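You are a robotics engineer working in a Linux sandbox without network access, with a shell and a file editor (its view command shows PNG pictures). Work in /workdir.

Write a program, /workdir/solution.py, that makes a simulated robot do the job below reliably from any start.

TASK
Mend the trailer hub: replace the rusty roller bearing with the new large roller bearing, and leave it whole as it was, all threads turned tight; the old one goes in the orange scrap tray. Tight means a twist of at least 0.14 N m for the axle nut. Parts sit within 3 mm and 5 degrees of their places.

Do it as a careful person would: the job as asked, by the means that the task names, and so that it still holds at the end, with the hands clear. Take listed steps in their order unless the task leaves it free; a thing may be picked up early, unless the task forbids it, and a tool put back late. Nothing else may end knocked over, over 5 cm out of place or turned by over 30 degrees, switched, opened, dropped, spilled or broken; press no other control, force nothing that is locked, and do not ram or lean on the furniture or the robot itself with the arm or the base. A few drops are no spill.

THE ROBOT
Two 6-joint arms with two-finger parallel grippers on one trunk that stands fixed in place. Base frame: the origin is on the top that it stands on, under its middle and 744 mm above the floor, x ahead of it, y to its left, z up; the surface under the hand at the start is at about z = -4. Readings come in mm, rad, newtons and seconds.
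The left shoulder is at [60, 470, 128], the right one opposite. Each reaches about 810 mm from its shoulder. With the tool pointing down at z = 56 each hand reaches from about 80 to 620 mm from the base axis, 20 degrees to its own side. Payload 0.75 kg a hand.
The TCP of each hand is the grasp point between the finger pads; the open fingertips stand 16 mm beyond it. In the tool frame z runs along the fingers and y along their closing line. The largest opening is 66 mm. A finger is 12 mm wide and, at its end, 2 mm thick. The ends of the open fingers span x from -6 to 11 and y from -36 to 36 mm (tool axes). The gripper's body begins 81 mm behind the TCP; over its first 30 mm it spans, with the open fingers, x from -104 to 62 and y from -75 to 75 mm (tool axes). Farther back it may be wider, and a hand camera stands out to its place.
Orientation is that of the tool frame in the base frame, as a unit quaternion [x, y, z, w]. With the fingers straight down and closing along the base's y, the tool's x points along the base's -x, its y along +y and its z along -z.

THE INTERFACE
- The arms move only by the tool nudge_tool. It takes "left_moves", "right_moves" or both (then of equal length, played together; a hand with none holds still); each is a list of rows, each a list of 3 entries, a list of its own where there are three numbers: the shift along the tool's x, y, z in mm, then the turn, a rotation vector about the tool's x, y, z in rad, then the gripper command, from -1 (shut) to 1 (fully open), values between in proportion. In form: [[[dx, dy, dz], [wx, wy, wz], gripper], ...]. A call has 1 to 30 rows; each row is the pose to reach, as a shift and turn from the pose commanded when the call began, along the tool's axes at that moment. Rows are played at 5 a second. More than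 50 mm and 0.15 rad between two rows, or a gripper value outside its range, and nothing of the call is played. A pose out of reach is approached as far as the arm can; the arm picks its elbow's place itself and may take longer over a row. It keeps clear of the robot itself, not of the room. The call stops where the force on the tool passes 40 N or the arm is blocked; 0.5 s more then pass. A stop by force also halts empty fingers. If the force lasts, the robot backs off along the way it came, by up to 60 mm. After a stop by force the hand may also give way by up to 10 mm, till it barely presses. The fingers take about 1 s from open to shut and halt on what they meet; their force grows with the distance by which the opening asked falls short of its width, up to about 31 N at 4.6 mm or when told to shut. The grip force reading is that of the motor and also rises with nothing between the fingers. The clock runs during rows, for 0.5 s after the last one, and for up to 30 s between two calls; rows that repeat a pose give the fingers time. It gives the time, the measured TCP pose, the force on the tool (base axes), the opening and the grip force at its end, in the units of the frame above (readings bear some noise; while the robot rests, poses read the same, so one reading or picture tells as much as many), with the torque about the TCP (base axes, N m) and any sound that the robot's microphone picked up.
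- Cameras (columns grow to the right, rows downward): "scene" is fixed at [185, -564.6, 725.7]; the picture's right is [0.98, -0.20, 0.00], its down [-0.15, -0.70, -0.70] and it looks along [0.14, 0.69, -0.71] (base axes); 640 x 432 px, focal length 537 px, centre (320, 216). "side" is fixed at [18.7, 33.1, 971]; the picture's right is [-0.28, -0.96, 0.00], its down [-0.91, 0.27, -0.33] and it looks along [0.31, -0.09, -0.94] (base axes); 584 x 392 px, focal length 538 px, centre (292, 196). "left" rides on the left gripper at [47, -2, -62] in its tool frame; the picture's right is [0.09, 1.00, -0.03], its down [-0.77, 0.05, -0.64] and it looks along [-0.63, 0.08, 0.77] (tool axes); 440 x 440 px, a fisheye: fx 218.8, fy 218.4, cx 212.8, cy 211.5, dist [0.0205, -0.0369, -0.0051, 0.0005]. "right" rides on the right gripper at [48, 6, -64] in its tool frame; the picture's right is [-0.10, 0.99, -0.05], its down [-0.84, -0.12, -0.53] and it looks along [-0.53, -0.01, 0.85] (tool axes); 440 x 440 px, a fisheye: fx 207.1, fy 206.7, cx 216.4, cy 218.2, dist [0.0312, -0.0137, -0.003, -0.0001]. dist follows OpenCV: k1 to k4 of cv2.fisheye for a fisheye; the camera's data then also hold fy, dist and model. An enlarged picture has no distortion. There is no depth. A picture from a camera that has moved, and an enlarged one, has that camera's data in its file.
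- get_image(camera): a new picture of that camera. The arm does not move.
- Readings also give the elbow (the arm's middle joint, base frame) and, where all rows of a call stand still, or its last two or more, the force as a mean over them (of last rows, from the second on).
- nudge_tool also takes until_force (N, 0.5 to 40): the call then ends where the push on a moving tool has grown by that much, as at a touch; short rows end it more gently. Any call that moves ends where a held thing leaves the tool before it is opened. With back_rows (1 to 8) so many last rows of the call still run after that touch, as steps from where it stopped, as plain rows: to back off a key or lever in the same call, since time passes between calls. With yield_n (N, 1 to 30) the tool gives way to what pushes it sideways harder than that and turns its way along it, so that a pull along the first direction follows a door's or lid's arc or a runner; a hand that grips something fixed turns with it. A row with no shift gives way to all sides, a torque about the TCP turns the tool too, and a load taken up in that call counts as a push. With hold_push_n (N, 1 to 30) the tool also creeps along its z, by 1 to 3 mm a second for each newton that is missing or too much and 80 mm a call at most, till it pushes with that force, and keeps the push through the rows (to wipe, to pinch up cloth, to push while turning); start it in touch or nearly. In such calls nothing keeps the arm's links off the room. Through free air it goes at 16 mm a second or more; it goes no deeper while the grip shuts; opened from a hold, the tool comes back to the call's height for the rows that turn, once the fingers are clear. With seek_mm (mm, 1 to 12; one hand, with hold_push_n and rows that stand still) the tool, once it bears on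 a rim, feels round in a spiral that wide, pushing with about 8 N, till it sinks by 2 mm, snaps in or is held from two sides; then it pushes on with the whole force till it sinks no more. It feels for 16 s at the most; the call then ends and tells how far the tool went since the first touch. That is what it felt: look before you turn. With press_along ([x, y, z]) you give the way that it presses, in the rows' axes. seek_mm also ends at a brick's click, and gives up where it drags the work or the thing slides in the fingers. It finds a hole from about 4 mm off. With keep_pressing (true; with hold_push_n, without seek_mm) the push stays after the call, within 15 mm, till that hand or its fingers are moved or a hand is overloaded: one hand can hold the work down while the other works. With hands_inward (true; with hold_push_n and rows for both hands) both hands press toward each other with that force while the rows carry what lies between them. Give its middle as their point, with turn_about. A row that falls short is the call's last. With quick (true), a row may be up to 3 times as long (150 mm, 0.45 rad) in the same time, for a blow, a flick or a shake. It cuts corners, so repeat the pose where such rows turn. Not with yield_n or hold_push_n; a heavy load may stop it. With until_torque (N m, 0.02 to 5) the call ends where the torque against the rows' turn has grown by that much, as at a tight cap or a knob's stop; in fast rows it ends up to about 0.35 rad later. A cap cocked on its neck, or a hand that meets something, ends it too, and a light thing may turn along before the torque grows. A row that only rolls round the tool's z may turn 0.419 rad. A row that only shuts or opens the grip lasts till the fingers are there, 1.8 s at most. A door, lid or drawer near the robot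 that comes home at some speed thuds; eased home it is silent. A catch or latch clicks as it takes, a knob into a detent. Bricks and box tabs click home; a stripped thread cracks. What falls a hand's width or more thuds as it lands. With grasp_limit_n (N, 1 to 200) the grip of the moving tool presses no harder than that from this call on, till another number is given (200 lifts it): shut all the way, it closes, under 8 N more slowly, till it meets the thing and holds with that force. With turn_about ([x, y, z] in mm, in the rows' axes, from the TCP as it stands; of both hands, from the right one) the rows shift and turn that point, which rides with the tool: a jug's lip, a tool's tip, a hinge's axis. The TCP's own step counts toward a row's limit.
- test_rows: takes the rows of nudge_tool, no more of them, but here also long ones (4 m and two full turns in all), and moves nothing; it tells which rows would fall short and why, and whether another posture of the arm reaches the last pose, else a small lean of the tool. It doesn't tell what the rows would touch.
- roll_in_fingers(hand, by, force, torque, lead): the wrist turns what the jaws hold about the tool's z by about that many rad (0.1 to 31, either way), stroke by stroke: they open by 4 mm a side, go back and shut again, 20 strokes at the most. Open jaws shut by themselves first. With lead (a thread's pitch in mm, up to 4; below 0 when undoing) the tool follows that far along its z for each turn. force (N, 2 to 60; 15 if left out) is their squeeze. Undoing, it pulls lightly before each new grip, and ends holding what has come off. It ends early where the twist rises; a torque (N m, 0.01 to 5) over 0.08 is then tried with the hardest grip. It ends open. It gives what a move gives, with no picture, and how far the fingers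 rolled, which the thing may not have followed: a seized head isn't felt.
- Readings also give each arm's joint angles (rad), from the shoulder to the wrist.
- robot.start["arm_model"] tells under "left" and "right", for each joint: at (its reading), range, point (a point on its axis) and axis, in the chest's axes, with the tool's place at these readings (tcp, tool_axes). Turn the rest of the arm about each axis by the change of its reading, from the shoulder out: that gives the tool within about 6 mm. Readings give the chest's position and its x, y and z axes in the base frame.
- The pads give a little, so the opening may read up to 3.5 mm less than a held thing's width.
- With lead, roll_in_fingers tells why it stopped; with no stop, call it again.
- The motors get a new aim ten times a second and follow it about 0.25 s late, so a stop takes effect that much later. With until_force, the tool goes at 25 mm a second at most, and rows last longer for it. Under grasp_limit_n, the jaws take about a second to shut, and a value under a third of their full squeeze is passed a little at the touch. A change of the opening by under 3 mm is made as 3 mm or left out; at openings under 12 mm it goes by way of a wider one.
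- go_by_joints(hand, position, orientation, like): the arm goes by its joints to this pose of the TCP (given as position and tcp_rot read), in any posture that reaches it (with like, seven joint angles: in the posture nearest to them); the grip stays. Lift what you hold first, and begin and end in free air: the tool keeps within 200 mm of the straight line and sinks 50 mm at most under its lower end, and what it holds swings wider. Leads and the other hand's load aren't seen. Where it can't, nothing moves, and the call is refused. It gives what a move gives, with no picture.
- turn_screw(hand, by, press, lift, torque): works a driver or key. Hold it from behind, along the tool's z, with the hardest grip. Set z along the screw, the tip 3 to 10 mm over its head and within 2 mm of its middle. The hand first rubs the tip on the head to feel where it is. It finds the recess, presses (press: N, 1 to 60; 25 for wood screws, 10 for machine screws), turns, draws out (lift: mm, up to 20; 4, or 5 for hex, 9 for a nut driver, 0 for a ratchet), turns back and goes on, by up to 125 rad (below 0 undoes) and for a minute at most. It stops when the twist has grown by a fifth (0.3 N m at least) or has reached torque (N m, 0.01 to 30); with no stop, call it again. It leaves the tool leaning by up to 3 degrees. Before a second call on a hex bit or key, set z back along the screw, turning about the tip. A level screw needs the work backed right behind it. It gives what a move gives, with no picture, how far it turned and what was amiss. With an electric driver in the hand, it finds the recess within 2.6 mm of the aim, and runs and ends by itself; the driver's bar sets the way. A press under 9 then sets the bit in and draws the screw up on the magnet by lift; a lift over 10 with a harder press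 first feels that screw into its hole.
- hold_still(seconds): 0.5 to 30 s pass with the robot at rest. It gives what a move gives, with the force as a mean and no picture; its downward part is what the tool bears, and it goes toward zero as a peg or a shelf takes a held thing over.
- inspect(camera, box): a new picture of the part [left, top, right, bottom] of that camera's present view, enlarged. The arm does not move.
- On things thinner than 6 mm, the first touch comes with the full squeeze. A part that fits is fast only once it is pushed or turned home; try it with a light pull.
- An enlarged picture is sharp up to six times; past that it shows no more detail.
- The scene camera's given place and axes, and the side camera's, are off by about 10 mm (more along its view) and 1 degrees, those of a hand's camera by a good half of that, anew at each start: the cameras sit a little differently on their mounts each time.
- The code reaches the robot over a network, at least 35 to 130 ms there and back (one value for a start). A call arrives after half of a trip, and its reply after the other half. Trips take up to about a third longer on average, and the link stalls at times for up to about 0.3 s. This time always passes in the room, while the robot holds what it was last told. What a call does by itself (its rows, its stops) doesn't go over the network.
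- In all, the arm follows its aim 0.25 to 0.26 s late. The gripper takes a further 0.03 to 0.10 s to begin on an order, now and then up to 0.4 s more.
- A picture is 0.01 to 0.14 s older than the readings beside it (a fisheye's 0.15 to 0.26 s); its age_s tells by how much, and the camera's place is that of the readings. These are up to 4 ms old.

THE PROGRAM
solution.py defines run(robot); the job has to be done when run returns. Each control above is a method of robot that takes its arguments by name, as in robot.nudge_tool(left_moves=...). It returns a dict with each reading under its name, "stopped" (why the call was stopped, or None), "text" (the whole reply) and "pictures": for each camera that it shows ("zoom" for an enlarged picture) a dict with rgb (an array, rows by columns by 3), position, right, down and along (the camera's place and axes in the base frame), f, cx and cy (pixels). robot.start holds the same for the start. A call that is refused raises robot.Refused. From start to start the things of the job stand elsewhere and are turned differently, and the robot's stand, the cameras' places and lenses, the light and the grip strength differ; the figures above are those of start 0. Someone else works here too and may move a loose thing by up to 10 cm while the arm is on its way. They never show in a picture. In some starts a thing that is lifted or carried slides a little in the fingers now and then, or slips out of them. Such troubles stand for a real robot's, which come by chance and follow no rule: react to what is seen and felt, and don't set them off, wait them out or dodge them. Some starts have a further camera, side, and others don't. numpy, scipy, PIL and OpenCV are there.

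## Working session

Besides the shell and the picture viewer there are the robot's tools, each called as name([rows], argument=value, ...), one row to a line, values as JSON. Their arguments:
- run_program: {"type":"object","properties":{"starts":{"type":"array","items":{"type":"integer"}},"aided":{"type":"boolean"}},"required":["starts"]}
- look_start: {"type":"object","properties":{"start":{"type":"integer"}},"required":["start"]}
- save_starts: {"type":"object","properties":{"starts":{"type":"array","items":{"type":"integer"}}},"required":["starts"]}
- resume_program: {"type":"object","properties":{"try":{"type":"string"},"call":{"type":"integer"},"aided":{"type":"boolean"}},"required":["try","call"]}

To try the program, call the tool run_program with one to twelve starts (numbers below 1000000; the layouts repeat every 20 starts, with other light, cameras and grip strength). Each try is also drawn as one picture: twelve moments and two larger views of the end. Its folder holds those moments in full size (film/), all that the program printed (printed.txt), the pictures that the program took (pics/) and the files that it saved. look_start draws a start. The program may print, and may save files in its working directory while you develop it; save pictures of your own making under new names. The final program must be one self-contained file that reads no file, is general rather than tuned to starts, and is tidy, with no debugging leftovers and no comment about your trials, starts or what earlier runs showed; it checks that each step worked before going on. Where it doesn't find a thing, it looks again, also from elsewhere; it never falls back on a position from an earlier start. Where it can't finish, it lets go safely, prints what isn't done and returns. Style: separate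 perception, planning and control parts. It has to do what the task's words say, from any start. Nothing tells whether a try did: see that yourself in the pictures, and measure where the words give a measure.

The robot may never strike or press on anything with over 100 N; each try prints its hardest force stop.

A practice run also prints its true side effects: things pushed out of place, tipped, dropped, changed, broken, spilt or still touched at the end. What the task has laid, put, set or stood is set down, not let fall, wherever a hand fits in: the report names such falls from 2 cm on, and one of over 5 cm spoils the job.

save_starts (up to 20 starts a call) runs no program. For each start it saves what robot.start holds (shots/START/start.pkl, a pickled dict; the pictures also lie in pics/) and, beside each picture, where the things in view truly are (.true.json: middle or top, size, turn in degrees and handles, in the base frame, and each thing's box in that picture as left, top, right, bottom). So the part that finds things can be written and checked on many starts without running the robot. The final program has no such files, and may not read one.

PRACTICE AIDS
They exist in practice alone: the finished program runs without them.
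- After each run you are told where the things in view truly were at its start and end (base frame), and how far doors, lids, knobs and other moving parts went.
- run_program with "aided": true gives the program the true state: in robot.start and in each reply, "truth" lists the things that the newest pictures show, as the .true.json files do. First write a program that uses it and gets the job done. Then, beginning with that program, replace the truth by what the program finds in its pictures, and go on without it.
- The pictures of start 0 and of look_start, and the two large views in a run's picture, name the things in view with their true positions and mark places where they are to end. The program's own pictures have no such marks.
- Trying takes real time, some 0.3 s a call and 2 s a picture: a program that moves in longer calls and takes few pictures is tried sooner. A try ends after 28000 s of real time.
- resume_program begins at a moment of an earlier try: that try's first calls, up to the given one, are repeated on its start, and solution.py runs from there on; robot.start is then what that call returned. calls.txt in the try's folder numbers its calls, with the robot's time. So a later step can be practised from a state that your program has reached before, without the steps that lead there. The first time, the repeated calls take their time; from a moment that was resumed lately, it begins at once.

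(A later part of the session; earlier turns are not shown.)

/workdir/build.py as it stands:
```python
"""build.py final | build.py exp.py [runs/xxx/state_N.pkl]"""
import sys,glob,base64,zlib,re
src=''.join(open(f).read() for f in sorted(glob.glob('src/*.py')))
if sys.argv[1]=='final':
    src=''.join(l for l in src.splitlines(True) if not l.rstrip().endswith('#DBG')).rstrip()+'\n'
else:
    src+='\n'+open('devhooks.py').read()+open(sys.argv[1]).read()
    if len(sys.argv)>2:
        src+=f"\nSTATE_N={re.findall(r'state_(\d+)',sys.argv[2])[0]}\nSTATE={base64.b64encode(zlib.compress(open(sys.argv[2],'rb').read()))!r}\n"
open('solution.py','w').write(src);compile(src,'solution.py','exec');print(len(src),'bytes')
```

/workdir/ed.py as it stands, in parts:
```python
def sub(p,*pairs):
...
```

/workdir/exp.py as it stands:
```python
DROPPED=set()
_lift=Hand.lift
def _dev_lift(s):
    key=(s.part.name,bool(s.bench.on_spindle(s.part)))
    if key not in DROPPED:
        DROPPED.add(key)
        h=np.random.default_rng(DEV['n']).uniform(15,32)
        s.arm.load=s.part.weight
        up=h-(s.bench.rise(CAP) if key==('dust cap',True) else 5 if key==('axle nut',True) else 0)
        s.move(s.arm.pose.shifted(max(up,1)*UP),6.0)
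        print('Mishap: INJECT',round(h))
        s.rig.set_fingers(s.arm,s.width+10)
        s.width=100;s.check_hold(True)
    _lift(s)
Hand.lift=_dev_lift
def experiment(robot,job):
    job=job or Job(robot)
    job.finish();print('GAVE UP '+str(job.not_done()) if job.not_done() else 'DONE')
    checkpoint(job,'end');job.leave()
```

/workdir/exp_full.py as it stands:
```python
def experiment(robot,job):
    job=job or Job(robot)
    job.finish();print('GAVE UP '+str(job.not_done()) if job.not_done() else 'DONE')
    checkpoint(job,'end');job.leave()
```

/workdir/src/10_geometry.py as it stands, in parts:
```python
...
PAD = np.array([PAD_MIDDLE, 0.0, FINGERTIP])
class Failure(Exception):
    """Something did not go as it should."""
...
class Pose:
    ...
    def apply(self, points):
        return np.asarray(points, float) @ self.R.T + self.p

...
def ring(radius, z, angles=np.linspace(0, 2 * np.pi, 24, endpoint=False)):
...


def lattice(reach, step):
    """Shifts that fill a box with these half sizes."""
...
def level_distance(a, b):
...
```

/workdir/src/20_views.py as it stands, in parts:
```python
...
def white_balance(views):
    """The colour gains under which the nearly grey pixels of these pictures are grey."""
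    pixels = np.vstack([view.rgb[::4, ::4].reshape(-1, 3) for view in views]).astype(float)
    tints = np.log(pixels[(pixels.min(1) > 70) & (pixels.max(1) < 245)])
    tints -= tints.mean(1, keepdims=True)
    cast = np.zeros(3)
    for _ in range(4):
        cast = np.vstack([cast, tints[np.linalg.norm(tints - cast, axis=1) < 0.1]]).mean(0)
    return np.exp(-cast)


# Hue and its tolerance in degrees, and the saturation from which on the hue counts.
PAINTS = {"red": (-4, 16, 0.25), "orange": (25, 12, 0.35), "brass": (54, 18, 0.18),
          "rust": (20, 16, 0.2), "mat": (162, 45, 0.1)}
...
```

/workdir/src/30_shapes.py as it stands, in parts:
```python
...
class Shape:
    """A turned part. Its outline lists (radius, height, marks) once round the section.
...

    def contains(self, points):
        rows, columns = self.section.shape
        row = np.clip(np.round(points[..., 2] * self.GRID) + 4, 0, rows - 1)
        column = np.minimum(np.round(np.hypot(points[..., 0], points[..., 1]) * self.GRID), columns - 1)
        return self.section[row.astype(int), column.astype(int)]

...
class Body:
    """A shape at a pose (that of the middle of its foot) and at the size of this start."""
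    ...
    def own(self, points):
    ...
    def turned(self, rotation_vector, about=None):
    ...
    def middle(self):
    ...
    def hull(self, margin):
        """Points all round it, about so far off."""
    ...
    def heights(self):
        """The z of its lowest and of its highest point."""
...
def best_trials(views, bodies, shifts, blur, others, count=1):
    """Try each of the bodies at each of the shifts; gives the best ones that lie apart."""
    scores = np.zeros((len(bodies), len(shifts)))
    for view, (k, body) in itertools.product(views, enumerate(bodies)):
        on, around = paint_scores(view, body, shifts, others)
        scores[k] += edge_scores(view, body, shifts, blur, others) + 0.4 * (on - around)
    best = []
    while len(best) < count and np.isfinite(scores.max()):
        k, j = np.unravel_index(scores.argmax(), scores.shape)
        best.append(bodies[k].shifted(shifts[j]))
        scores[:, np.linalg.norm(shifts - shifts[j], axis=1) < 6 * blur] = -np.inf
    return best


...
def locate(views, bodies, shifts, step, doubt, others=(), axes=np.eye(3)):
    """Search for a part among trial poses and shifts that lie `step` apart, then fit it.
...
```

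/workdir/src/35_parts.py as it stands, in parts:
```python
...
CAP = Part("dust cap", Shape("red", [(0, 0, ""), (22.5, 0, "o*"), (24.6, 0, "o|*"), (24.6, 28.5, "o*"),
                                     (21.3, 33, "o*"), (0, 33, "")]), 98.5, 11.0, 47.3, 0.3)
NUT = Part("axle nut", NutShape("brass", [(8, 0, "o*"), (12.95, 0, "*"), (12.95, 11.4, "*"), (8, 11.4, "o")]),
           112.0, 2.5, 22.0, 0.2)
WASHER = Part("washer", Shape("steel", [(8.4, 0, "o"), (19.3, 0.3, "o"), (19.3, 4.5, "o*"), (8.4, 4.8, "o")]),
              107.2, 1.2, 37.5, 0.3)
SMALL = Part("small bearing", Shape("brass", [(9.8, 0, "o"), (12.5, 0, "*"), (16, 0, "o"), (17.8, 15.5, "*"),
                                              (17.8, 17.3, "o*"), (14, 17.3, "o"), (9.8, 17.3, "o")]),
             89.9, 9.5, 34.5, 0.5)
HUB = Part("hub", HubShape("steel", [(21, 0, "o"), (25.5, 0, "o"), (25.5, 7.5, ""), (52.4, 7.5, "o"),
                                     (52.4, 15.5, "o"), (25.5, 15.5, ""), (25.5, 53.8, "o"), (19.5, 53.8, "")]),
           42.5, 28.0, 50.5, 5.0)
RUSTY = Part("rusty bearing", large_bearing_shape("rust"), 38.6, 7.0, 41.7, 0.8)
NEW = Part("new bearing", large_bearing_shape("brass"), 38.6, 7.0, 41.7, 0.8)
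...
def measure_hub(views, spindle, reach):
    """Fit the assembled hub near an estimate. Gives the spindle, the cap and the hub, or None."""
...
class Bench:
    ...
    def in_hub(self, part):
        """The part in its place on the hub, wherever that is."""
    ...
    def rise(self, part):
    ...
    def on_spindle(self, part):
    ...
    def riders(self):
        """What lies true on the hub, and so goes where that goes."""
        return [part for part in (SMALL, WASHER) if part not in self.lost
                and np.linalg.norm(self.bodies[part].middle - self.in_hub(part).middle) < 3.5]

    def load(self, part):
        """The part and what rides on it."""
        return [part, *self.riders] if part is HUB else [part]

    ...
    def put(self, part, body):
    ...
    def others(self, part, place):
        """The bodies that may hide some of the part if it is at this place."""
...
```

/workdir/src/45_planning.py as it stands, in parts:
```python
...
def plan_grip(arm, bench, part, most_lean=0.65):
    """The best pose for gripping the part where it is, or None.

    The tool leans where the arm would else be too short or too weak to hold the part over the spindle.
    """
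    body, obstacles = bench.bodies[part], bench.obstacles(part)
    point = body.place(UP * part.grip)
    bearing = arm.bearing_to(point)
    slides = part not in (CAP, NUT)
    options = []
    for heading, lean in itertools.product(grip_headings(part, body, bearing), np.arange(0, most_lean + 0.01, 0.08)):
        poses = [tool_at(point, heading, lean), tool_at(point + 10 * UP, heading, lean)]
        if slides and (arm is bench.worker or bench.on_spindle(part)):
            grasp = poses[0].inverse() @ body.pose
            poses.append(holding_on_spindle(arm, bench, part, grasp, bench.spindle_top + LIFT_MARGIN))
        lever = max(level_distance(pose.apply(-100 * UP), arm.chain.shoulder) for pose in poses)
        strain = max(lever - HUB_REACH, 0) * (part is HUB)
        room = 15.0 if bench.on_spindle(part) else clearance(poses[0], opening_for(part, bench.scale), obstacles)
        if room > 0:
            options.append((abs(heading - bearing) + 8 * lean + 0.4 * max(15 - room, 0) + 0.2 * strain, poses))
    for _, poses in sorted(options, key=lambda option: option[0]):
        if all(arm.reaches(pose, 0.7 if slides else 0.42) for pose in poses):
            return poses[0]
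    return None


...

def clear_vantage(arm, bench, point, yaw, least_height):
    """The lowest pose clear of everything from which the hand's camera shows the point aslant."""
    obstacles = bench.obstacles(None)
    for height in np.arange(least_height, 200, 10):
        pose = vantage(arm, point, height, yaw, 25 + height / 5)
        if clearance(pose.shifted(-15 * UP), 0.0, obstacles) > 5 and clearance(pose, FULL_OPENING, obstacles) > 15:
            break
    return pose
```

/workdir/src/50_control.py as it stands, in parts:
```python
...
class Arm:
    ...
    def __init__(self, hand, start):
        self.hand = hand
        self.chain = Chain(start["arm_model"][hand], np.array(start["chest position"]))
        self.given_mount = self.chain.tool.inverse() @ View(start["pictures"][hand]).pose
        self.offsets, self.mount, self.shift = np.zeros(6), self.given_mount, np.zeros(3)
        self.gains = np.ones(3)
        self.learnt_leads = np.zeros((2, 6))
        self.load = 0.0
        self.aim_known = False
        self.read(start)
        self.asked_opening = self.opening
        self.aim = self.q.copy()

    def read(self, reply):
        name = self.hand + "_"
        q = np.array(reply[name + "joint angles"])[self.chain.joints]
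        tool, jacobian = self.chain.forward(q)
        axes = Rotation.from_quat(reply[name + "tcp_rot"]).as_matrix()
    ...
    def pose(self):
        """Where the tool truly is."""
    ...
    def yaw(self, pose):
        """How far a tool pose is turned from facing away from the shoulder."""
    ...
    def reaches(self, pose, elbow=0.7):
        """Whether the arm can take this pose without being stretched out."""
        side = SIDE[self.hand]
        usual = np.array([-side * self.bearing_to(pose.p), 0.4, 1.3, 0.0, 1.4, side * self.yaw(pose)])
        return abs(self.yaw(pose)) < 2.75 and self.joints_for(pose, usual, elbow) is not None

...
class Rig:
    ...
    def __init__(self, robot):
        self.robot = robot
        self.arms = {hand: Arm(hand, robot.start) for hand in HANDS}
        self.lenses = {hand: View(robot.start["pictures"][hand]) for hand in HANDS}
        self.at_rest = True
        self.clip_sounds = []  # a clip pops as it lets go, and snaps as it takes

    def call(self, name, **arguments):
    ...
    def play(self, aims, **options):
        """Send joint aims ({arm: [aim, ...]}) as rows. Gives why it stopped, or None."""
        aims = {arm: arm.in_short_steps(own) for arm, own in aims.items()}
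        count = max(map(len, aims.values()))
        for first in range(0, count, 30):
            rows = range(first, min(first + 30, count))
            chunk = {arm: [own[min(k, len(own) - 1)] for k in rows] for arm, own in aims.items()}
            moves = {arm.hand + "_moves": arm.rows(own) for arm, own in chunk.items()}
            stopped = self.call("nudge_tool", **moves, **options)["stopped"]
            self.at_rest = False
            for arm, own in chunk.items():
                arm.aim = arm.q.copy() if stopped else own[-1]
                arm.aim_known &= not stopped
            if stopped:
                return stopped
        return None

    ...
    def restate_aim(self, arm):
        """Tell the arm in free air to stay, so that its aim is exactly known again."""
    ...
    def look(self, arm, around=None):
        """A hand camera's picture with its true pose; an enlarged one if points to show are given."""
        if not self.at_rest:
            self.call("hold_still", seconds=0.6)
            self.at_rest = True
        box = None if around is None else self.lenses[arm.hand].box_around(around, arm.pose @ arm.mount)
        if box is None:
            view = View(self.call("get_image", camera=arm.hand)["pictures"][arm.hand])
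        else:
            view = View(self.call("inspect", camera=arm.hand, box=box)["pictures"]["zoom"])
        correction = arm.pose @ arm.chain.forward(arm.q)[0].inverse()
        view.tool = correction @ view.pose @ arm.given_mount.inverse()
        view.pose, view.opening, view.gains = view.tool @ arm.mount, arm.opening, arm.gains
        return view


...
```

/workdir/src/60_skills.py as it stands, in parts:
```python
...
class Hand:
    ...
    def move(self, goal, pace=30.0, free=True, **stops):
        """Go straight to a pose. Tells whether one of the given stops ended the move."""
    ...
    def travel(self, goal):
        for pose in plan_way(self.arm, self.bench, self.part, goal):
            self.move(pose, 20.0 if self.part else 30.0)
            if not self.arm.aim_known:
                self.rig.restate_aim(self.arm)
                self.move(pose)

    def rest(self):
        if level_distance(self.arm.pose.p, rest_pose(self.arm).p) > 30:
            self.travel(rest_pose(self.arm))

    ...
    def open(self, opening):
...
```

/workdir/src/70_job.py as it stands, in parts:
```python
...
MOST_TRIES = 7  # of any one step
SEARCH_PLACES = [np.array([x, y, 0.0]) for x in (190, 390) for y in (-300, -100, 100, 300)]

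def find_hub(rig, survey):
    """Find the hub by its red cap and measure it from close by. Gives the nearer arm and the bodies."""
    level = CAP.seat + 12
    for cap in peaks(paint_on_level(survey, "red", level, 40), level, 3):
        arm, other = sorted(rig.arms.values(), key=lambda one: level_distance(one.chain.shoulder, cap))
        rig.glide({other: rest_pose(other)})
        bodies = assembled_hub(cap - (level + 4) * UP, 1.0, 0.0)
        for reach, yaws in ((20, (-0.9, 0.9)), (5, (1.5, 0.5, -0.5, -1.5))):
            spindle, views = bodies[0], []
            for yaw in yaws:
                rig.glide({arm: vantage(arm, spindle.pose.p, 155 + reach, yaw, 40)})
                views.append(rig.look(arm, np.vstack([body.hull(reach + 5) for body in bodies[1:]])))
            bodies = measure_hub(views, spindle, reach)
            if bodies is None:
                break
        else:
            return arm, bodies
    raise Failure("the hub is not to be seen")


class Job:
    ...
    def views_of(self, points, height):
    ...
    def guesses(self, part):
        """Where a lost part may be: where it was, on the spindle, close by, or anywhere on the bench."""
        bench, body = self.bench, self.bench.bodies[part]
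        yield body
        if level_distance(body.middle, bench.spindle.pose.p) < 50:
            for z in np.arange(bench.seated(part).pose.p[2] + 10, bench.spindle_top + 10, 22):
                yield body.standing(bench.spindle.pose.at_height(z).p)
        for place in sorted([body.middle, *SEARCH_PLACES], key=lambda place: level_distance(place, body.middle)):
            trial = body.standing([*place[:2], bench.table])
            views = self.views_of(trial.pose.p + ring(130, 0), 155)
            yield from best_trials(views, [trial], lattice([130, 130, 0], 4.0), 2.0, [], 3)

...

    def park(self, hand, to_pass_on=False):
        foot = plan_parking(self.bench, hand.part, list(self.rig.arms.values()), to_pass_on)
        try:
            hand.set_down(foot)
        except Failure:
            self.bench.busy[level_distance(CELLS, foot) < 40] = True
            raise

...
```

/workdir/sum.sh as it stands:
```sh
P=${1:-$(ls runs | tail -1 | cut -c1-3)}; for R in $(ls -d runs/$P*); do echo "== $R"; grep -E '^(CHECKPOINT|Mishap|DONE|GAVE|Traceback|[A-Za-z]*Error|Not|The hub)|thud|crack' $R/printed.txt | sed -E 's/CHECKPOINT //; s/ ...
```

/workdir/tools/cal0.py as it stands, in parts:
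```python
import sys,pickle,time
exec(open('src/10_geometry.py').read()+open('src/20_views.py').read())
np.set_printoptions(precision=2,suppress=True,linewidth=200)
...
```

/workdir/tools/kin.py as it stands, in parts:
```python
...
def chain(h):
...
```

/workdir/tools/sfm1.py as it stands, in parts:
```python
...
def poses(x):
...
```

```bash
cd /workdir && cat > /tmp/e.py <<'EOF'
from ed import sub
sub('20_views.py','''PAINTS = {"red": (-4, 16, 0.25), "orange": (25, 12, 0.35), "brass": (54, 18, 0.18),''','''PAINTS = {"red": (-3, 17, 0.25), "orange": (25, 12, 0.35), "brass": (52, 19, 0.18),''',
'''    for _ in range(4):
        cast = np.vstack([cast, tints[np.linalg.norm(tints - cast, axis=1) < 0.1]]).mean(0)''','''    for reach in (0.14, 0.12, 0.1, 0.1, 0.1):
        cast = np.vstack([cast, tints[np.linalg.norm(tints - cast, axis=1) < reach]]).mean(0)''')
sub('30_shapes.py','''    def contains(self, points):
        rows, columns''','''    def upside_down(self):
        return Shape(self.paint, [(r, self.height - z, marks) for r, z, marks in self.outline])

    def contains(self, points):
        rows, columns''')
sub('35_parts.py',('        return [part for part in (SMALL, WASHER) if part not in self.lost','    def load'),
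'''        play = 15.0 if self.on_spindle(HUB) and self.rise(HUB) < 10 else 3.5
        return [part for part in (SMALL, WASHER) if part not in self.lost
                and np.linalg.norm(self.bodies[part].middle - self.in_hub(part).middle) < play]

''')
sub('45_planning.py','''            options.append((abs(heading - bearing) + 8 * lean + 0.4 * max(15 - room, 0) + 0.2 * strain, poses))''',
'''            cost = abs(heading - bearing) + 8 * lean + 0.4 * max(15 - room, 0) + 0.2 * strain + 20 * askew
            options.append((cost, poses))''',
'''        room = 15.0 if bench''','''        askew = max(abs(poses[0].R[:, 1] @ body.pose.axis) - 0.07, 0)
        room = 15.0 if bench''',
'''def clear_vantage(''','''def in_work_area(bench, arms, places):
    """Which places a hand can look at from close by without meeting the robot or what stands behind the hub."""
    reach = np.min([level_distance(places, arm.chain.shoulder) for arm in arms], axis=0)
    return ((reach > 220) & (reach < 640) & (level_distance(places, np.zeros(3)) > 110)
            & (places[..., 0] > 60) & (places[..., 0] < bench.spindle.pose.p[0] + 140))


def clear_vantage(''')
sub('50_control.py',
'''        self.clip_sounds = []''','''        self.zoom_gains = np.ones(3)  # enlarged pictures have a colour cast of their own
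        self.clip_sounds = []      ''',
'''            stopped = self.call("nudge_tool", **moves, **options)["stopped"]
''','''            reply = self.call("nudge_tool", **moves, **options)
            stopped = reply["stopped"] or ("a row fell short" if "out of reach" in reply["text"] else None)
''',
'''        view.pose, view.opening, view.gains = view.tool @ arm.mount, arm.opening, arm.gains
''','''        view.pose, view.opening = view.tool @ arm.mount, arm.opening
        view.gains = arm.gains if box is None else self.zoom_gains
''',
'''        """Whether the arm can take this pose without being stretched out."""
''','''        """Whether the arm can take this pose without being stretched out or meeting its own foot."""
        if abs(self.yaw(pose)) > 2.75 or level_distance(pose.p, self.chain.shoulder) < 150:
            return False
''','''        return abs(self.yaw(pose)) < 2.75 and self.joints_for''','''        return self.joints_for''')
sub('60_skills.py','''                self.rig.restate_aim(self.arm)
                self.move(pose)
''','''                self.rig.restate_aim(self.arm)
                self.move(pose)
            if np.linalg.norm(self.arm.pose.apply(PAD) - pose.apply(PAD)) > 25:
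                self.arm.forget_aim()
                raise Failure(f"the {self.arm.hand} hand did not get where it was sent")
''')
sub('50_control.py','''                arm.aim = arm.q.copy() if stopped else own[-1]
                arm.aim_known &= not stopped
            if stopped:
''','''                arm.aim = own[-1]
            if stopped:
                for arm in chunk:
                    arm.forget_aim()
''','''        self.aim_known = False
        self.read(start)
        self.asked_opening = self.opening
        self.aim = self.q.copy()
''','''        self.read(start)
        self.asked_opening = self.opening
        self.forget_aim()

    def forget_aim(self):
        """At the start and after a stop, the arm's aim is only known to lie near its readings."""
        self.aim, self.aim_known = self.q.copy(), False
''')
sub('70_job.py','''            bodies = measure_hub(views, spindle, reach)
''','''            rig.zoom_gains = white_balance(views)
            for view in views:
                view.gains = rig.zoom_gains if view.dist is None else view.gains
            bodies = measure_hub(views, spindle, reach)
''',
'for x in (190, 390) for y in (-300, -100, 100, 300)]','for x in (220, 390) for y in (-270, -90, 90, 270)]',
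('''            yield from best_trials(views, [trial]''','    def park'),
'''            shifts = lattice([130, 130, 0], 4.0)
            open_places = in_work_area(bench, self.rig.arms.values(), trial.middle + shifts)
            for other in set(bench.bodies) - bench.lost:
                open_places &= level_distance(trial.middle + shifts, bench.bodies[other].middle) > 15
            yield from best_trials(views, [trial], shifts[open_places], 2.0, [], 3)

    def find(self, part):
        """Look closely at guess after guess; the part may lie tilted, and scrap either way up."""
        bench = self.bench
        tilts = np.vstack([ring(angle, 0)[::3] for angle in (0.33, 0.66)])
        for guess in self.guesses(part):
            trials = [guess] + [guess.turned(tilt) for tilt in tilts if part is not HUB]
            if part is RUSTY:
                trials.append(Body(guess.shape.upside_down(), guess.pose, guess.scale))
            views = self.views_of(guess.hull(25), max(35, bench.table + 90 - guess.middle[2]))
            sighting = locate(views, trials, lattice([15, 15, 12], 3.0), 3.0, [3, 3, 3, 5, 5, 15],
                              bench.others(part, guess.middle))
            if sighting.sure and sighting.support > 0.5 and sighting.body.heights()[0] > bench.table - 6:
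                return bench.put(part, sighting.body)
        raise Failure(f"the {part.name} is not to be found")

''')
sub('30_shapes.py','    while len(best) < count and np.isfinite(scores.max()):','    while len(best) < count and np.isfinite(scores).any():')
EOF
PYTHONPATH=. python3 /tmp/e.py; cat > /tmp/t8.py <<'EOF'
exec(open('tools/env.py').read())
def test(R,n,part,ck):
    V=load(R+'/views.pkl');job=load(f'{R}/state_{ck}.pkl');bench=job.bench
    views=[v for v in V if v.n>n][:2];guess=bench.bodies[part]
    tilts = np.vstack([ring(angle, 0)[::3] for angle in (0.33, 0.66)])
    trials = [guess] + [guess.turned(tilt) for tilt in tilts if part is not HUB]
    if part is RUSTY: trials.append(Body(guess.shape.upside_down(), guess.pose, guess.scale))
    s=locate(views, trials, lattice([15, 15, 12], 3.0), 3.0, [3, 3, 3, 5, 5, 15],bench.others(part, guess.middle))
test('runs/056_start43',115,CAP,115)
test('runs/056_start27',618,SMALL,618)
test('runs/056_start27',450,RUSTY,450)
test('runs/056_start27',261,NUT,261)
test('runs/056_start41',834,CAP,834)
test('runs/056_start41',585,NUT,585)
v=load('runs/056_start41/views.pkl')[3]
print(best_trials([v],[Body(NEW.shape,Pose([300,0,0]),1.)],np.zeros((0,3)),2.,[],3))
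EOF
python3 /tmp/t8.py; bash seg.sh 056_start25 504 525 | grep -E "TRUTH|SEE"
```

```text
   SEE#0 dust cap c=[343.1 -70.8] z=96.5 h=-14 t=20.2 d=[4.  6.7 6.2] sup=0.75 paint=0.95  2.9s
   SEE#1 small bearing c=[154.6 -43.4] z=37.3 h=-33 t=21.2 d=[-0.7 -2.9  0.9] sup=0.68 paint=0.72  1.8s
   SEE#2 rusty bearing c=[227.9  27.4] z=-4.7 h=53 t=1.0 d=[-0.3  1.5 -0.1] sup=0.91 paint=0.75  2.1s
   SEE#3 axle nut c=[328.6 -61.4] z=119.7 h=-49 t=1.6 d=[ 2.6  1.5 13.2] sup=0.79 paint=0.82  2.6s
   SEE#4 dust cap c=[281.5 228.9] z=-3.4 h=66 t=0.4 d=[-2.7  8.6  1. ] sup=0.91 paint=0.86  1.6s
   SEE#5 axle nut c=[173.3  27.3] z=-4.1 h=-137 t=0.2 d=[-0.3  0.6  0.2] sup=0.87 paint=0.65  2.0s
[]
   TRUTH rusty [254,128] z[-2,15] y-58 t180 | tray [329,224] z[-2,26] y-54 t0
   SEE#60 rusty bearing c=[322.2 188.1] z=5.3 h=104 t=0.9 d=[15.8  7.3  8.9] sup=0.11 paint=0.94 UNSURE 0.2s
   SEE#61 rusty bearing c=[257.2 125.8] z=-4.9 h=102 t=5.2 d=[-1.1  1.   0.3] sup=0.59 paint=0.83  0.2s
```

```bash
cd /workdir && cp exp_full.py exp.py; python3 build.py exp.py; grep -h "out of reach" runs/055_start2[12]/calls.txt | head -2; python3 - <<'EOF'
exec(open('/workdir/tools/env.py').read())
print(sum('out of reach' in r.get('text','') for n,name,kw,r,_ in load('runs/055_start21/log.pkl')), sum('out of reach' in r.get('text','') for n,name,kw,r,_ in load('runs/056_start20/log.pkl')))
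EOF
```

```text
98208 bytes
0 15
```

run_program(starts=[20,61,62,63,64,65,66,67,68,69], aided=true)

```text
start 20: the program ran to its end; ended at 1603 s after 963 calls; force stops 0; side effects: none; picture: runs/057_start20/film.png
truly, at the start (base frame, mm): large roller bearing middle [280.0, -205.0, 4.0], turned 168.0 degrees; trailer hub middle [348.0, -7.0, 67.0], turned -84.0 degrees; dust cap middle [348.0, -7.0, 114.0], turned -84.0 degrees; scrap top [368.0, 259.0, 0.0], turned -74.0 degrees; orange scrap tray middle [368.0, 259.0, 10.0], turned -74.0 degrees; orange blade fuse middle [319.0, -362.0, 19.0], turned -135.0 degrees; green blade fuse middle [349.0, -392.0, 19.0], turned -135.0 degrees; green blade fuse middle [278.0, -404.0, 19.0], turned -135.0 degrees; trailer hub leaflet middle [585.0, 35.0, 127.0], turned -82.0 degrees; orange blade fuse middle [379.0, -421.0, 19.0], turned -135.0 degrees; yellow blade fuse middle [308.0, -434.0, 19.0], turned -135.0 degrees; fuse stand middle [343.0, -428.0, 5.0], turned -135.0 degrees; blue blade fuse middle [409.0, -451.0, 19.0], turned -135.0 degrees; red blade fuse middle [338.0, -463.0, 19.0], turned -135.0 degrees; yellow blade fuse middle [367.0, -493.0, 19.0], turned -135.0 degrees
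truly, at the end (base frame, mm): large roller bearing middle [347.0, -7.0, 43.0], turned 141.0 degrees; trailer hub middle [347.0, -8.0, 67.0], turned -84.0 degrees; small roller bearing middle [347.0, -7.0, 97.0], turned -83.0 degrees; axle washer middle [347.0, -7.0, 108.0], turned -83.0 degrees; axle nut middle [348.0, -7.0, 117.0], turned 102.0 degrees; dust cap middle [267.0, -142.0, 13.0], turned -106.0 degrees; rusty roller bearing middle [369.0, 257.0, 8.0], turned -34.0 degrees; scrap top [368.0, 259.0, 0.0], turned -74.0 degrees; green blade fuse middle [278.0, -404.0, 19.0], turned -135.0 degrees; orange blade fuse middle [319.0, -362.0, 19.0], turned -135.0 degrees; yellow blade fuse middle [308.0, -434.0, 19.0], turned -135.0 degrees; green blade fuse middle [349.0, -392.0, 19.0], turned -135.0 degrees; red blade fuse middle [338.0, -463.0, 19.0], turned -135.0 degrees; orange blade fuse middle [379.0, -421.0, 19.0], turned -135.0 degrees; fuse stand middle [343.0, -428.0, 5.0], turned -135.0 degrees; yellow blade fuse middle [367.0, -493.0, 19.0], turned -135.0 degrees

start 61: the program ran to its end; ended at 1028 s after 588 calls; force stops 0; side effects: none; picture: runs/057_start61/film.png
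truly, at the start (base frame, mm): large roller bearing middle [334.0, -152.0, 4.0], turned 0.0 degrees; trailer hub middle [372.0, 106.0, 66.0], turned -97.0 degrees; dust cap middle [372.0, 106.0, 111.0], turned -97.0 degrees; scrap top [409.0, 323.0, 0.0], turned -84.0 degrees; orange scrap tray middle [409.0, 323.0, 10.0], turned -84.0 degrees; yellow blade fuse middle [304.0, -379.0, 21.0], turned -110.0 degrees; red blade fuse middle [262.0, -364.0, 21.0], turned -110.0 degrees; yellow blade fuse middle [220.0, -349.0, 21.0], turned -110.0 degrees; blue blade fuse middle [325.0, -320.0, 21.0], turned -110.0 degrees; fuse block leaflet middle [499.0, -601.0, 125.0], turned -106.0 degrees; orange blade fuse middle [283.0, -305.0, 21.0], turned -110.0 degrees; green blade fuse middle [178.0, -334.0, 21.0], turned -110.0 degrees; fuse stand middle [251.0, -327.0, 6.0], turned -110.0 degrees; green blade fuse middle [241.0, -290.0, 21.0], turned -110.0 degrees; orange blade fuse middle [199.0, -275.0, 21.0], turned -110.0 degrees; trailer hub leaflet middle [591.0, 67.0, 125.0], turned -96.0 degrees
truly, at the end (base frame, mm): large roller bearing middle [372.0, 107.0, 42.0], turned 55.0 degrees; trailer hub middle [372.0, 107.0, 66.0], turned -97.0 degrees; dust cap middle [372.0, 106.0, 111.0], turned -9.0 degrees; rusty roller bearing middle [409.0, 324.0, 8.0], turned -52.0 degrees; scrap top [409.0, 323.0, 0.0], turned -84.0 degrees; red blade fuse middle [262.0, -364.0, 21.0], turned -110.0 degrees; yellow blade fuse middle [220.0, -349.0, 21.0], turned -110.0 degrees; yellow blade fuse middle [304.0, -379.0, 21.0], turned -110.0 degrees; orange blade fuse middle [283.0, -305.0, 21.0], turned -110.0 degrees; green blade fuse middle [241.0, -290.0, 21.0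], turned -110.0 degrees; green blade fuse middle [178.0, -334.0, 21.0], turned -110.0 degrees; blue blade fuse middle [325.0, -320.0, 21.0], turned -110.0 degrees; fuse stand middle [251.0, -327.0, 6.0], turned -110.0 degrees; orange blade fuse middle [199.0, -275.0, 21.0], turned -110.0 degrees; orange scrap tray middle [409.0, 323.0, 10.0], turned -84.0 degrees; fuse block leaflet middle [499.0, -601.0, 125.0], turned -106.0 degrees

start 62: the program ran to its end; ended at 1223 s after 696 calls; force stops 0; side effects: none; picture: runs/057_start62/film.png
truly, at the start (base frame, mm): large roller bearing middle [308.0, -179.0, 6.0], turned -121.0 degrees; trailer hub middle [326.0, -60.0, 67.0], turned -85.0 degrees; dust cap middle [326.0, -60.0, 111.0], turned -85.0 degrees; scrap top [371.0, 103.0, 2.0], turned -116.0 degrees; orange scrap tray middle [371.0, 103.0, 13.0], turned -116.0 degrees; trailer hub leaflet middle [575.0, -111.0, 123.0], turned -83.0 degrees; blue blade fuse middle [351.0, -463.0, 25.0], turned -68.0 degrees; orange blade fuse middle [307.0, -480.0, 25.0], turned -68.0 degrees; green blade fuse middle [263.0, -498.0, 25.0], turned -68.0 degrees; orange blade fuse middle [219.0, -515.0, 25.0], turned -68.0 degrees; yellow blade fuse middle [376.0, -525.0, 25.0], turned -68.0 degrees; fuse stand middle [297.0, -520.0, 9.0], turned -68.0 degrees
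truly, at the end (base frame, mm):

start 63: the program ran to its end; ended at 1075 s after 593 calls; force stops 0; side effects: none; picture: runs/057_start63/film.png
truly, at the start (base frame, mm): large roller bearing middle [226.0, -174.0, 7.0], turned -15.0 degrees; trailer hub middle [332.0, -76.0, 71.0], turned -94.0 degrees; dust cap middle [332.0, -76.0, 118.0], turned -94.0 degrees; scrap top [312.0, 167.0, 3.0], turned -109.0 degrees; trailer hub leaflet middle [511.0, -171.0, 124.0], turned -88.0 degrees; orange scrap tray middle [312.0, 167.0, 13.0], turned -109.0 degrees; orange blade fuse middle [295.0, -464.0, 24.0], turned -90.0 degrees; green blade fuse middle [250.0, -464.0, 24.0], turned -90.0 degrees; blue blade fuse middle [339.0, -465.0, 24.0], turned -90.0 degrees; orange blade fuse middle [206.0, -464.0, 24.0], turned -90.0 degrees; fuse stand middle [272.0, -496.0, 9.0], turned -90.0 degrees; red blade fuse middle [294.0, -527.0, 24.0], turned -90.0 degrees; yellow blade fuse middle [250.0, -527.0, 24.0], turned -90.0 degrees; yellow blade fuse middle [339.0, -527.0, 24.0], turned -90.0 degrees; green blade fuse middle [205.0, -527.0, 24.0], turned -90.0 degrees
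truly, at the end (base frame, mm): large roller bearing middle [332.0, -77.0, 47.0], turned -20.0 degrees; trailer hub middle [331.0, -77.0, 71.0], turned -94.0 degrees; dust cap middle [332.0, -76.0, 118.0], turned -80.0 degrees; rusty roller bearing middle [313.0, 167.0, 11.0], turned -127.0 degrees; scrap top [312.0, 167.0, 3.0], turned -109.0 degrees; green blade fuse middle [250.0, -464.0, 24.0], turned -90.0 degrees; orange blade fuse middle [206.0, -464.0, 24.0], turned -90.0 degrees; orange blade fuse middle [295.0, -464.0, 24.0], turned -90.0 degrees; blue blade fuse middle [339.0, -465.0, 24.0], turned -90.0 degrees; yellow blade fuse middle [250.0, -527.0, 24.0], turned -90.0 degrees; fuse stand middle [272.0, -496.0, 9.0], turned -90.0 degrees; green blade fuse middle [205.0, -527.0, 24.0], turned -90.0 degrees; red blade fuse middle [294.0, -527.0, 24.0], turned -90.0 degrees; yellow blade fuse middle [339.0, -527.0, 24.0], turned -90.0 degrees; orange scrap tray middle [312.0, 167.0, 13.0], turned -109.0 degrees; trailer hub leaflet middle [511.0, -171.0, 124.0], turned -88.0 degrees

start 64: the program ran to its end; ended at 1186 s after 700 calls; force stops 0; side effects: none; picture: runs/057_start64/film.png
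truly, at the start (base frame, mm): large roller bearing middle [408.0, -185.0, 8.0], turned 11.0 degrees; trailer hub middle [332.0, 28.0, 68.0], turned -91.0 degrees; dust cap middle [332.0, 28.0, 113.0], turned -91.0 degrees; scrap top [380.0, 231.0, 4.0], turned -91.0 degrees; orange scrap tray middle [380.0, 231.0, 15.0], turned -91.0 degrees; trailer hub leaflet middle [550.0, -51.0, 130.0], turned -89.0 degrees; orange blade fuse middle [252.0, -303.0, 26.0], turned -107.0 degrees; green blade fuse middle [296.0, -317.0, 26.0], turned -107.0 degrees; orange blade fuse middle [340.0, -330.0, 26.0], turned -107.0 degrees; blue blade fuse middle [385.0, -344.0, 26.0], turned -107.0 degrees; green blade fuse middle [233.0, -366.0, 26.0], turned -107.0 degrees; fuse stand middle [309.0, -355.0, 10.0], turned -107.0 degrees; yellow blade fuse middle [277.0, -379.0, 26.0], turned -107.0 degrees; red blade fuse middle [322.0, -393.0, 26.0], turned -107.0 degrees; yellow blade fuse middle [366.0, -406.0, 26.0], turned -107.0 degrees
truly, at the end (base frame, mm): trailer hub middle [331.0, 28.0, 68.0], turned -91.0 degrees; dust cap middle [332.0, 28.0, 113.0], turned -92.0 degrees; rusty roller bearing middle [379.0, 230.0, 12.0], turned -53.0 degrees; scrap top [380.0, 231.0, 4.0], turned -91.0 degrees; green blade fuse middle [233.0, -366.0, 26.0], turned -107.0 degrees; yellow blade fuse middle [277.0, -379.0, 26.0], turned -107.0 degrees; orange blade fuse middle [252.0, -303.0, 26.0], turned -107.0 degrees; green blade fuse middle [296.0, -317.0, 26.0], turned -107.0 degrees; red blade fuse middle [322.0, -393.0, 26.0], turned -107.0 degrees; orange blade fuse middle [340.0, -330.0, 26.0], turned -107.0 degrees; fuse stand middle [309.0, -355.0, 10.0], turned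 -107.0 degrees; yellow blade fuse middle [366.0, -406.0, 26.0], turned -107.0 degrees; blue blade fuse middle [385.0, -344.0, 26.0], turned -107.0 degrees; orange scrap tray middle [380.0, 231.0, 15.0], turned -91.0 degrees; fuse block leaflet middle [551.0, -592.0, 130.0], turned -81.0 degrees

start 65: the program ran to its end; ended at 1091 s after 645 calls; force stops 2, the hardest at 40 N; side effects: none; picture: runs/057_start65/film.png
truly, at the start (base frame, mm): large roller bearing middle [241.0, -108.0, 6.0], turned 22.0 degrees; trailer hub middle [341.0, -11.0, 69.0], turned -87.0 degrees; dust cap middle [341.0, -11.0, 116.0], turned -87.0 degrees; scrap top [327.0, 224.0, 2.0], turned -55.0 degrees; orange scrap tray middle [327.0, 224.0, 12.0], turned -55.0 degrees; orange blade fuse middle [265.0, -361.0, 21.0], turned -132.0 degrees; trailer hub leaflet middle [576.0, 71.0, 121.0], turned -80.0 degrees; green blade fuse middle [296.0, -389.0, 21.0], turned -132.0 degrees; orange blade fuse middle [327.0, -417.0, 21.0], turned -132.0 degrees; green blade fuse middle [226.0, -405.0, 21.0], turned -132.0 degrees; yellow blade fuse middle [257.0, -433.0, 21.0], turned -132.0 degrees; fuse stand middle [292.0, -425.0, 7.0], turned -132.0 degrees; blue blade fuse middle [358.0, -444.0, 21.0], turned -132.0 degrees; red blade fuse middle [288.0, -460.0, 21.0], turned -132.0 degrees; yellow blade fuse middle [319.0, -488.0, 21.0], turned -132.0 degrees
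truly, at the end (base frame, mm): large roller bearing middle [341.0, -11.0, 45.0], turned 13.0 degrees; trailer hub middle [340.0, -11.0, 69.0], turned -90.0 degrees; dust cap middle [341.0, -11.0, 116.0], turned -116.0 degrees; rusty roller bearing middle [327.0, 226.0, 10.0], turned -95.0 degrees; scrap top [327.0, 224.0, 2.0], turned -55.0 degrees; orange blade fuse middle [265.0, -361.0, 21.0], turned -132.0 degrees; green blade fuse middle [226.0, -405.0, 21.0], turned -132.0 degrees; green blade fuse middle [296.0, -389.0, 21.0], turned -132.0 degrees; yellow blade fuse middle [257.0, -433.0, 21.0], turned -132.0 degrees; orange blade fuse middle [327.0, -417.0, 21.0], turned -132.0 degrees; red blade fuse middle [288.0, -460.0, 21.0], turned -132.0 degrees; fuse stand middle [292.0, -425.0, 7.0], turned -132.0 degrees; blue blade fuse middle [358.0, -444.0, 21.0], turned -132.0 degrees; yellow blade fuse middle [319.0, -488.0, 21.0], turned -132.0 degrees; orange scrap tray middle [327.0, 224.0, 12.0], turned -55.0 degrees

start 66: the program ran to its end; ended at 1061 s after 628 calls; force stops 0; side effects: none; picture: runs/057_start66/film.png
truly, at the start (base frame, mm): large roller bearing middle [417.0, -128.0, 6.0], turned 87.0 degrees; trailer hub middle [369.0, 106.0, 65.0], turned -97.0 degrees; dust cap middle [369.0, 106.0, 109.0], turned -97.0 degrees; scrap top [349.0, 326.0, 1.0], turned -112.0 degrees; orange scrap tray middle [349.0, 326.0, 12.0], turned -112.0 degrees; orange blade fuse middle [271.0, -303.0, 22.0], turned -93.0 degrees; blue blade fuse middle [315.0, -305.0, 22.0], turned -93.0 degrees; green blade fuse middle [227.0, -300.0, 22.0], turned -93.0 degrees; orange blade fuse middle [183.0, -298.0, 22.0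], turned -93.0 degrees; trailer hub leaflet middle [622.0, 126.0, 127.0], turned -98.0 degrees; fuse stand middle [248.0, -333.0, 8.0], turned -93.0 degrees; red blade fuse middle [268.0, -365.0, 22.0], turned -93.0 degrees; yellow blade fuse middle [312.0, -367.0, 22.0], turned -93.0 degrees; yellow blade fuse middle [224.0, -363.0, 22.0], turned -93.0 degrees; green blade fuse middle [180.0, -361.0, 22.0], turned -93.0 degrees
truly, at the end (base frame, mm): large roller bearing middle [369.0, 106.0, 43.0], turned 124.0 degrees; trailer hub middle [368.0, 106.0, 65.0], turned -97.0 degrees; dust cap middle [369.0, 106.0, 109.0], turned -89.0 degrees; rusty roller bearing middle [350.0, 326.0, 9.0], turned -72.0 degrees; scrap top [349.0, 326.0, 1.0], turned -112.0 degrees; red blade fuse middle [268.0, -365.0, 22.0], turned -93.0 degrees; yellow blade fuse middle [224.0, -363.0, 22.0], turned -93.0 degrees; yellow blade fuse middle [312.0, -367.0, 22.0], turned -93.0 degrees; orange blade fuse middle [271.0, -303.0, 22.0], turned -93.0 degrees; green blade fuse middle [227.0, -300.0, 22.0], turned -93.0 degrees; green blade fuse middle [180.0, -361.0, 22.0], turned -93.0 degrees; blue blade fuse middle [315.0, -305.0, 22.0], turned -93.0 degrees; orange blade fuse middle [183.0, -298.0, 22.0], turned -93.0 degrees; fuse stand middle [248.0, -333.0, 8.0], turned -93.0 degrees; orange scrap tray middle [349.0, 326.0, 12.0], turned -112.0 degrees; fuse block leaflet middle [503.0, -605.0, 127.0], turned -107.0 degrees

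start 67: the program ran to its end; ended at 1217 s after 715 calls; force stops 0; side effects: none; picture: runs/057_start67/film.png
truly, at the start (base frame, mm): large roller bearing middle [245.0, -210.0, 5.0], turned 31.0 degrees; trailer hub middle [329.0, -68.0, 66.0], turned -88.0 degrees; dust cap middle [329.0, -68.0, 111.0], turned -88.0 degrees; scrap top [300.0, 138.0, 1.0], turned -68.0 degrees; orange scrap tray middle [300.0, 138.0, 12.0], turned -68.0 degrees; trailer hub leaflet middle [530.0, -129.0, 127.0], turned -89.0 degrees; blue blade fuse middle [350.0, -506.0, 21.0], turned -84.0 degrees; orange blade fuse middle [308.0, -510.0, 21.0], turned -84.0 degrees; green blade fuse middle [266.0, -515.0, 21.0], turned -84.0 degrees; orange blade fuse middle [224.0, -520.0, 21.0], turned -84.0 degrees
truly, at the end (base frame, mm): trailer hub middle [330.0, -67.0, 66.0], turned -77.0 degrees; dust cap middle [329.0, -68.0, 111.0], turned -114.0 degrees; rusty roller bearing middle [299.0, 137.0, 9.0], turned 66.0 degrees; scrap top [300.0, 138.0, 1.0], turned -68.0 degrees; green blade fuse middle [266.0, -515.0, 21.0], turned -84.0 degrees; orange blade fuse middle [308.0, -510.0, 21.0], turned -84.0 degrees; orange blade fuse middle [224.0, -520.0, 21.0], turned -84.0 degrees; blue blade fuse middle [350.0, -506.0, 21.0], turned -84.0 degrees; fuse stand middle [290.0, -542.0, 7.0], turned -84.0 degrees; yellow blade fuse middle [273.0, -574.0, 21.0], turned -84.0 degrees; red blade fuse middle [315.0, -570.0, 21.0], turned -84.0 degrees; green blade fuse middle [230.0, -579.0, 21.0], turned -84.0 degrees; yellow blade fuse middle [357.0, -565.0, 21.0], turned -84.0 degrees; orange scrap tray middle [300.0, 138.0, 12.0], turned -68.0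 degrees; trailer hub leaflet middle [530.0, -129.0, 127.0], turned -89.0 degrees

start 68: the program ran to its end; ended at 1205 s after 673 calls; force stops 0; side effects: none; picture: runs/057_start68/film.png
truly, at the start (base frame, mm): large roller bearing middle [224.0, -212.0, 7.0], turned 179.0 degrees; trailer hub middle [293.0, -76.0, 68.0], turned -89.0 degrees; dust cap middle [293.0, -76.0, 113.0], turned -89.0 degrees; scrap top [295.0, 209.0, 3.0], turned -79.0 degrees; orange scrap tray middle [295.0, 209.0, 13.0], turned -79.0 degrees; trailer hub leaflet middle [520.0, 11.0, 128.0], turned -88.0 degrees; green blade fuse middle [318.0, -515.0, 23.0], turned -86.0 degrees; orange blade fuse middle [360.0, -512.0, 23.0], turned -86.0 degrees; orange blade fuse middle [275.0, -518.0, 23.0], turned -86.0 degrees; blue blade fuse middle [403.0, -509.0, 23.0], turned -86.0 degrees; fuse stand middle [341.0, -544.0, 8.0], turned -86.0 degrees
truly, at the end (base frame, mm): large roller bearing middle [293.0, -76.0, 45.0], turned -180.0 degrees; trailer hub middle [292.0, -75.0, 68.0], turned -89.0 degrees; dust cap middle [293.0, -76.0, 113.0], turned -92.0 degrees; rusty roller bearing middle [295.0, 210.0, 11.0], turned 22.0 degrees; scrap top [295.0, 209.0, 3.0], turned -79.0 degrees; orange blade fuse middle [275.0, -518.0, 23.0], turned -86.0 degrees; green blade fuse middle [318.0, -515.0, 23.0], turned -86.0 degrees; orange blade fuse middle [360.0, -512.0, 23.0], turned -86.0 degrees; orange scrap tray middle [295.0, 209.0, 13.0], turned -79.0 degrees; blue blade fuse middle [403.0, -509.0, 23.0], turned -86.0 degrees; green blade fuse middle [279.0, -579.0, 23.0], turned -86.0 degrees; fuse stand middle [341.0, -544.0, 8.0],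 turned -86.0 degrees; yellow blade fuse middle [322.0, -576.0, 23.0], turned -86.0 degrees; red blade fuse middle [365.0, -572.0, 23.0], turned -86.0 degrees; yellow blade fuse middle [408.0, -569.0, 23.0], turned -86.0 degrees

start 69: the program ran to its end; ended at 1200 s after 697 calls; force stops 0; side effects: none; picture: runs/057_start69/film.png
truly, at the start (base frame, mm): large roller bearing middle [278.0, -151.0, 5.0], turned 171.0 degrees; trailer hub middle [333.0, 20.0, 66.0], turned -90.0 degrees; dust cap middle [333.0, 20.0, 112.0], turned -90.0 degrees; scrap top [297.0, 215.0, 1.0], turned -112.0 degrees; orange scrap tray middle [297.0, 215.0, 12.0], turned -112.0 degrees; trailer hub leaflet middle [535.0, -73.0, 128.0], turned -87.0 degrees; blue blade fuse middle [313.0, -364.0, 21.0], turned -70.0 degrees; orange blade fuse middle [273.0, -379.0, 21.0], turned -70.0 degrees; green blade fuse middle [233.0, -394.0, 21.0], turned -70.0 degrees; orange blade fuse middle [192.0, -409.0, 21.0], turned -70.0 degrees; yellow blade fuse middle [334.0, -420.0, 21.0], turned -70.0 degrees; fuse stand middle [263.0, -415.0, 6.0], turned -70.0 degrees; red blade fuse middle [294.0, -435.0, 21.0], turned -70.0 degrees; yellow blade fuse middle [254.0, -451.0, 21.0], turned -70.0 degrees
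truly, at the end (base frame, mm): large roller bearing middle [333.0, 20.0, 43.0], turned 109.0 degrees; trailer hub middle [333.0, 19.0, 66.0], turned -94.0 degrees; dust cap middle [333.0, 20.0, 112.0], turned -100.0 degrees; rusty roller bearing middle [296.0, 216.0, 9.0], turned -61.0 degrees; scrap top [297.0, 215.0, 1.0], turned -112.0 degrees; orange blade fuse middle [273.0, -379.0, 21.0], turned -70.0 degrees; green blade fuse middle [233.0, -394.0, 21.0], turned -70.0 degrees; blue blade fuse middle [313.0, -364.0, 21.0], turned -70.0 degrees; orange blade fuse middle [192.0, -409.0, 21.0], turned -70.0 degrees; red blade fuse middle [294.0, -435.0, 21.0], turned -70.0 degrees; yellow blade fuse middle [254.0, -451.0, 21.0], turned -70.0 degrees; yellow blade fuse middle [334.0, -420.0, 21.0], turned -70.0 degrees; green blade fuse middle [213.0, -466.0, 21.0], turned -70.0 degrees; fuse stand middle [263.0, -415.0, 6.0], turned -70.0 degrees; orange scrap tray middle [297.0, 215.0, 12.0], turned -112.0 degrees; trailer hub leaflet middle [535.0, -73.0, 128.0], turned -87.0 degrees
```

```bash
cd /workdir && bash sum.sh
```

```text
== runs/057_start20
69 find new;76 - cap;!cap slipped;133 find cap;153 - nut;265 - hub;292 - rusty;!rusty slipped;321 find rusty;330 - rusty;!rusty gone;374 find rusty;395 scrap rusty;427 + new;468 + hub;531 + nut;675 + cap;!something is under the right hand.;702 free_hand cap;718 + cap;!something is under the right hand.;757 free_hand cap;773 + cap;!something is under the right hand.;795 free_hand cap;811 + cap;!something is under the right hand.;835 free_hand cap;851 + cap;!something is under the right hand.;872 free_hand cap;887 + cap;!something is under the right hand.;909 free_hand cap;924 + cap;!something is under the right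 hand.;947 free_hand cap;GAVE UP ['the cap is not fitted'];962 end;
== runs/057_start61
69 find new;77 - cap;120 - nut;196 - hub;225 - rusty;259 + new;351 + hub;418 + nut;523 + cap;!cap gone;526 find cap;544 + cap;583 check_tray rusty;DONE;587 end;
== runs/057_start62
69 find new;76 - cap;159 - nut;266 - hub;297 - rusty;[320]thud;!rusty slipped;322 find rusty;345 scrap rusty;385 + new;431 + hub;481 + nut;647 + cap;690 check_tray rusty;DONE;695 end;
== runs/057_start63
69 find new;75 - cap;133 - nut;228 - hub;262 - rusty;326 + new;375 + hub;423 + nut;543 + cap;587 check_tray rusty;DONE;592 end;
== runs/057_start64
69 find new;77 - cap;118 - nut;236 - hub;264 - rusty;298 + new;!new gone;306 find new;325 + new;405 + hub;472 + nut;657 + cap;695 check_tray rusty;DONE;699 end;
== runs/057_start65
69 find new;75 - cap;108 - nut;215 - hub;248 - rusty;315 + new;382 + hub;440 + nut;!right hand was stopped: the force on the tool passed its limit at 40 N (the readings are ;464 free_hand nut;468 + nut;595 + cap;639 check_tray rusty;DONE;644 end;
== runs/057_start66
69 find new;77 - cap;119 - nut;229 - hub;256 - rusty;293 + new;362 + hub;420 + nut;561 + cap;623 check_tray rusty;DONE;627 end;
== runs/057_start67
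69 find new;75 - cap;119 - nut;219 - hub;249 - rusty;!rusty slipped;274 find rusty;284 - rusty;346 + new;388 + hub;447 + nut;619 + cap;!cap gone;623 find cap;641 + cap;!cap slipped;683 find cap;700 + cap;709 check_tray rusty;DONE;714 end;
== runs/057_start68
69 find new;75 - cap;139 - nut;245 - hub;277 - rusty;337 + new;392 + hub;439 + nut;616 + cap;667 check_tray rusty;DONE;672 end;
== runs/057_start69
69 find new;77 - cap;120 - nut;241 - hub;270 - rusty;303 + new;389 + hub;466 + nut;619 + cap;!cap gone;622 find cap;640 + cap;692 check_tray rusty;DONE;696 end;
```

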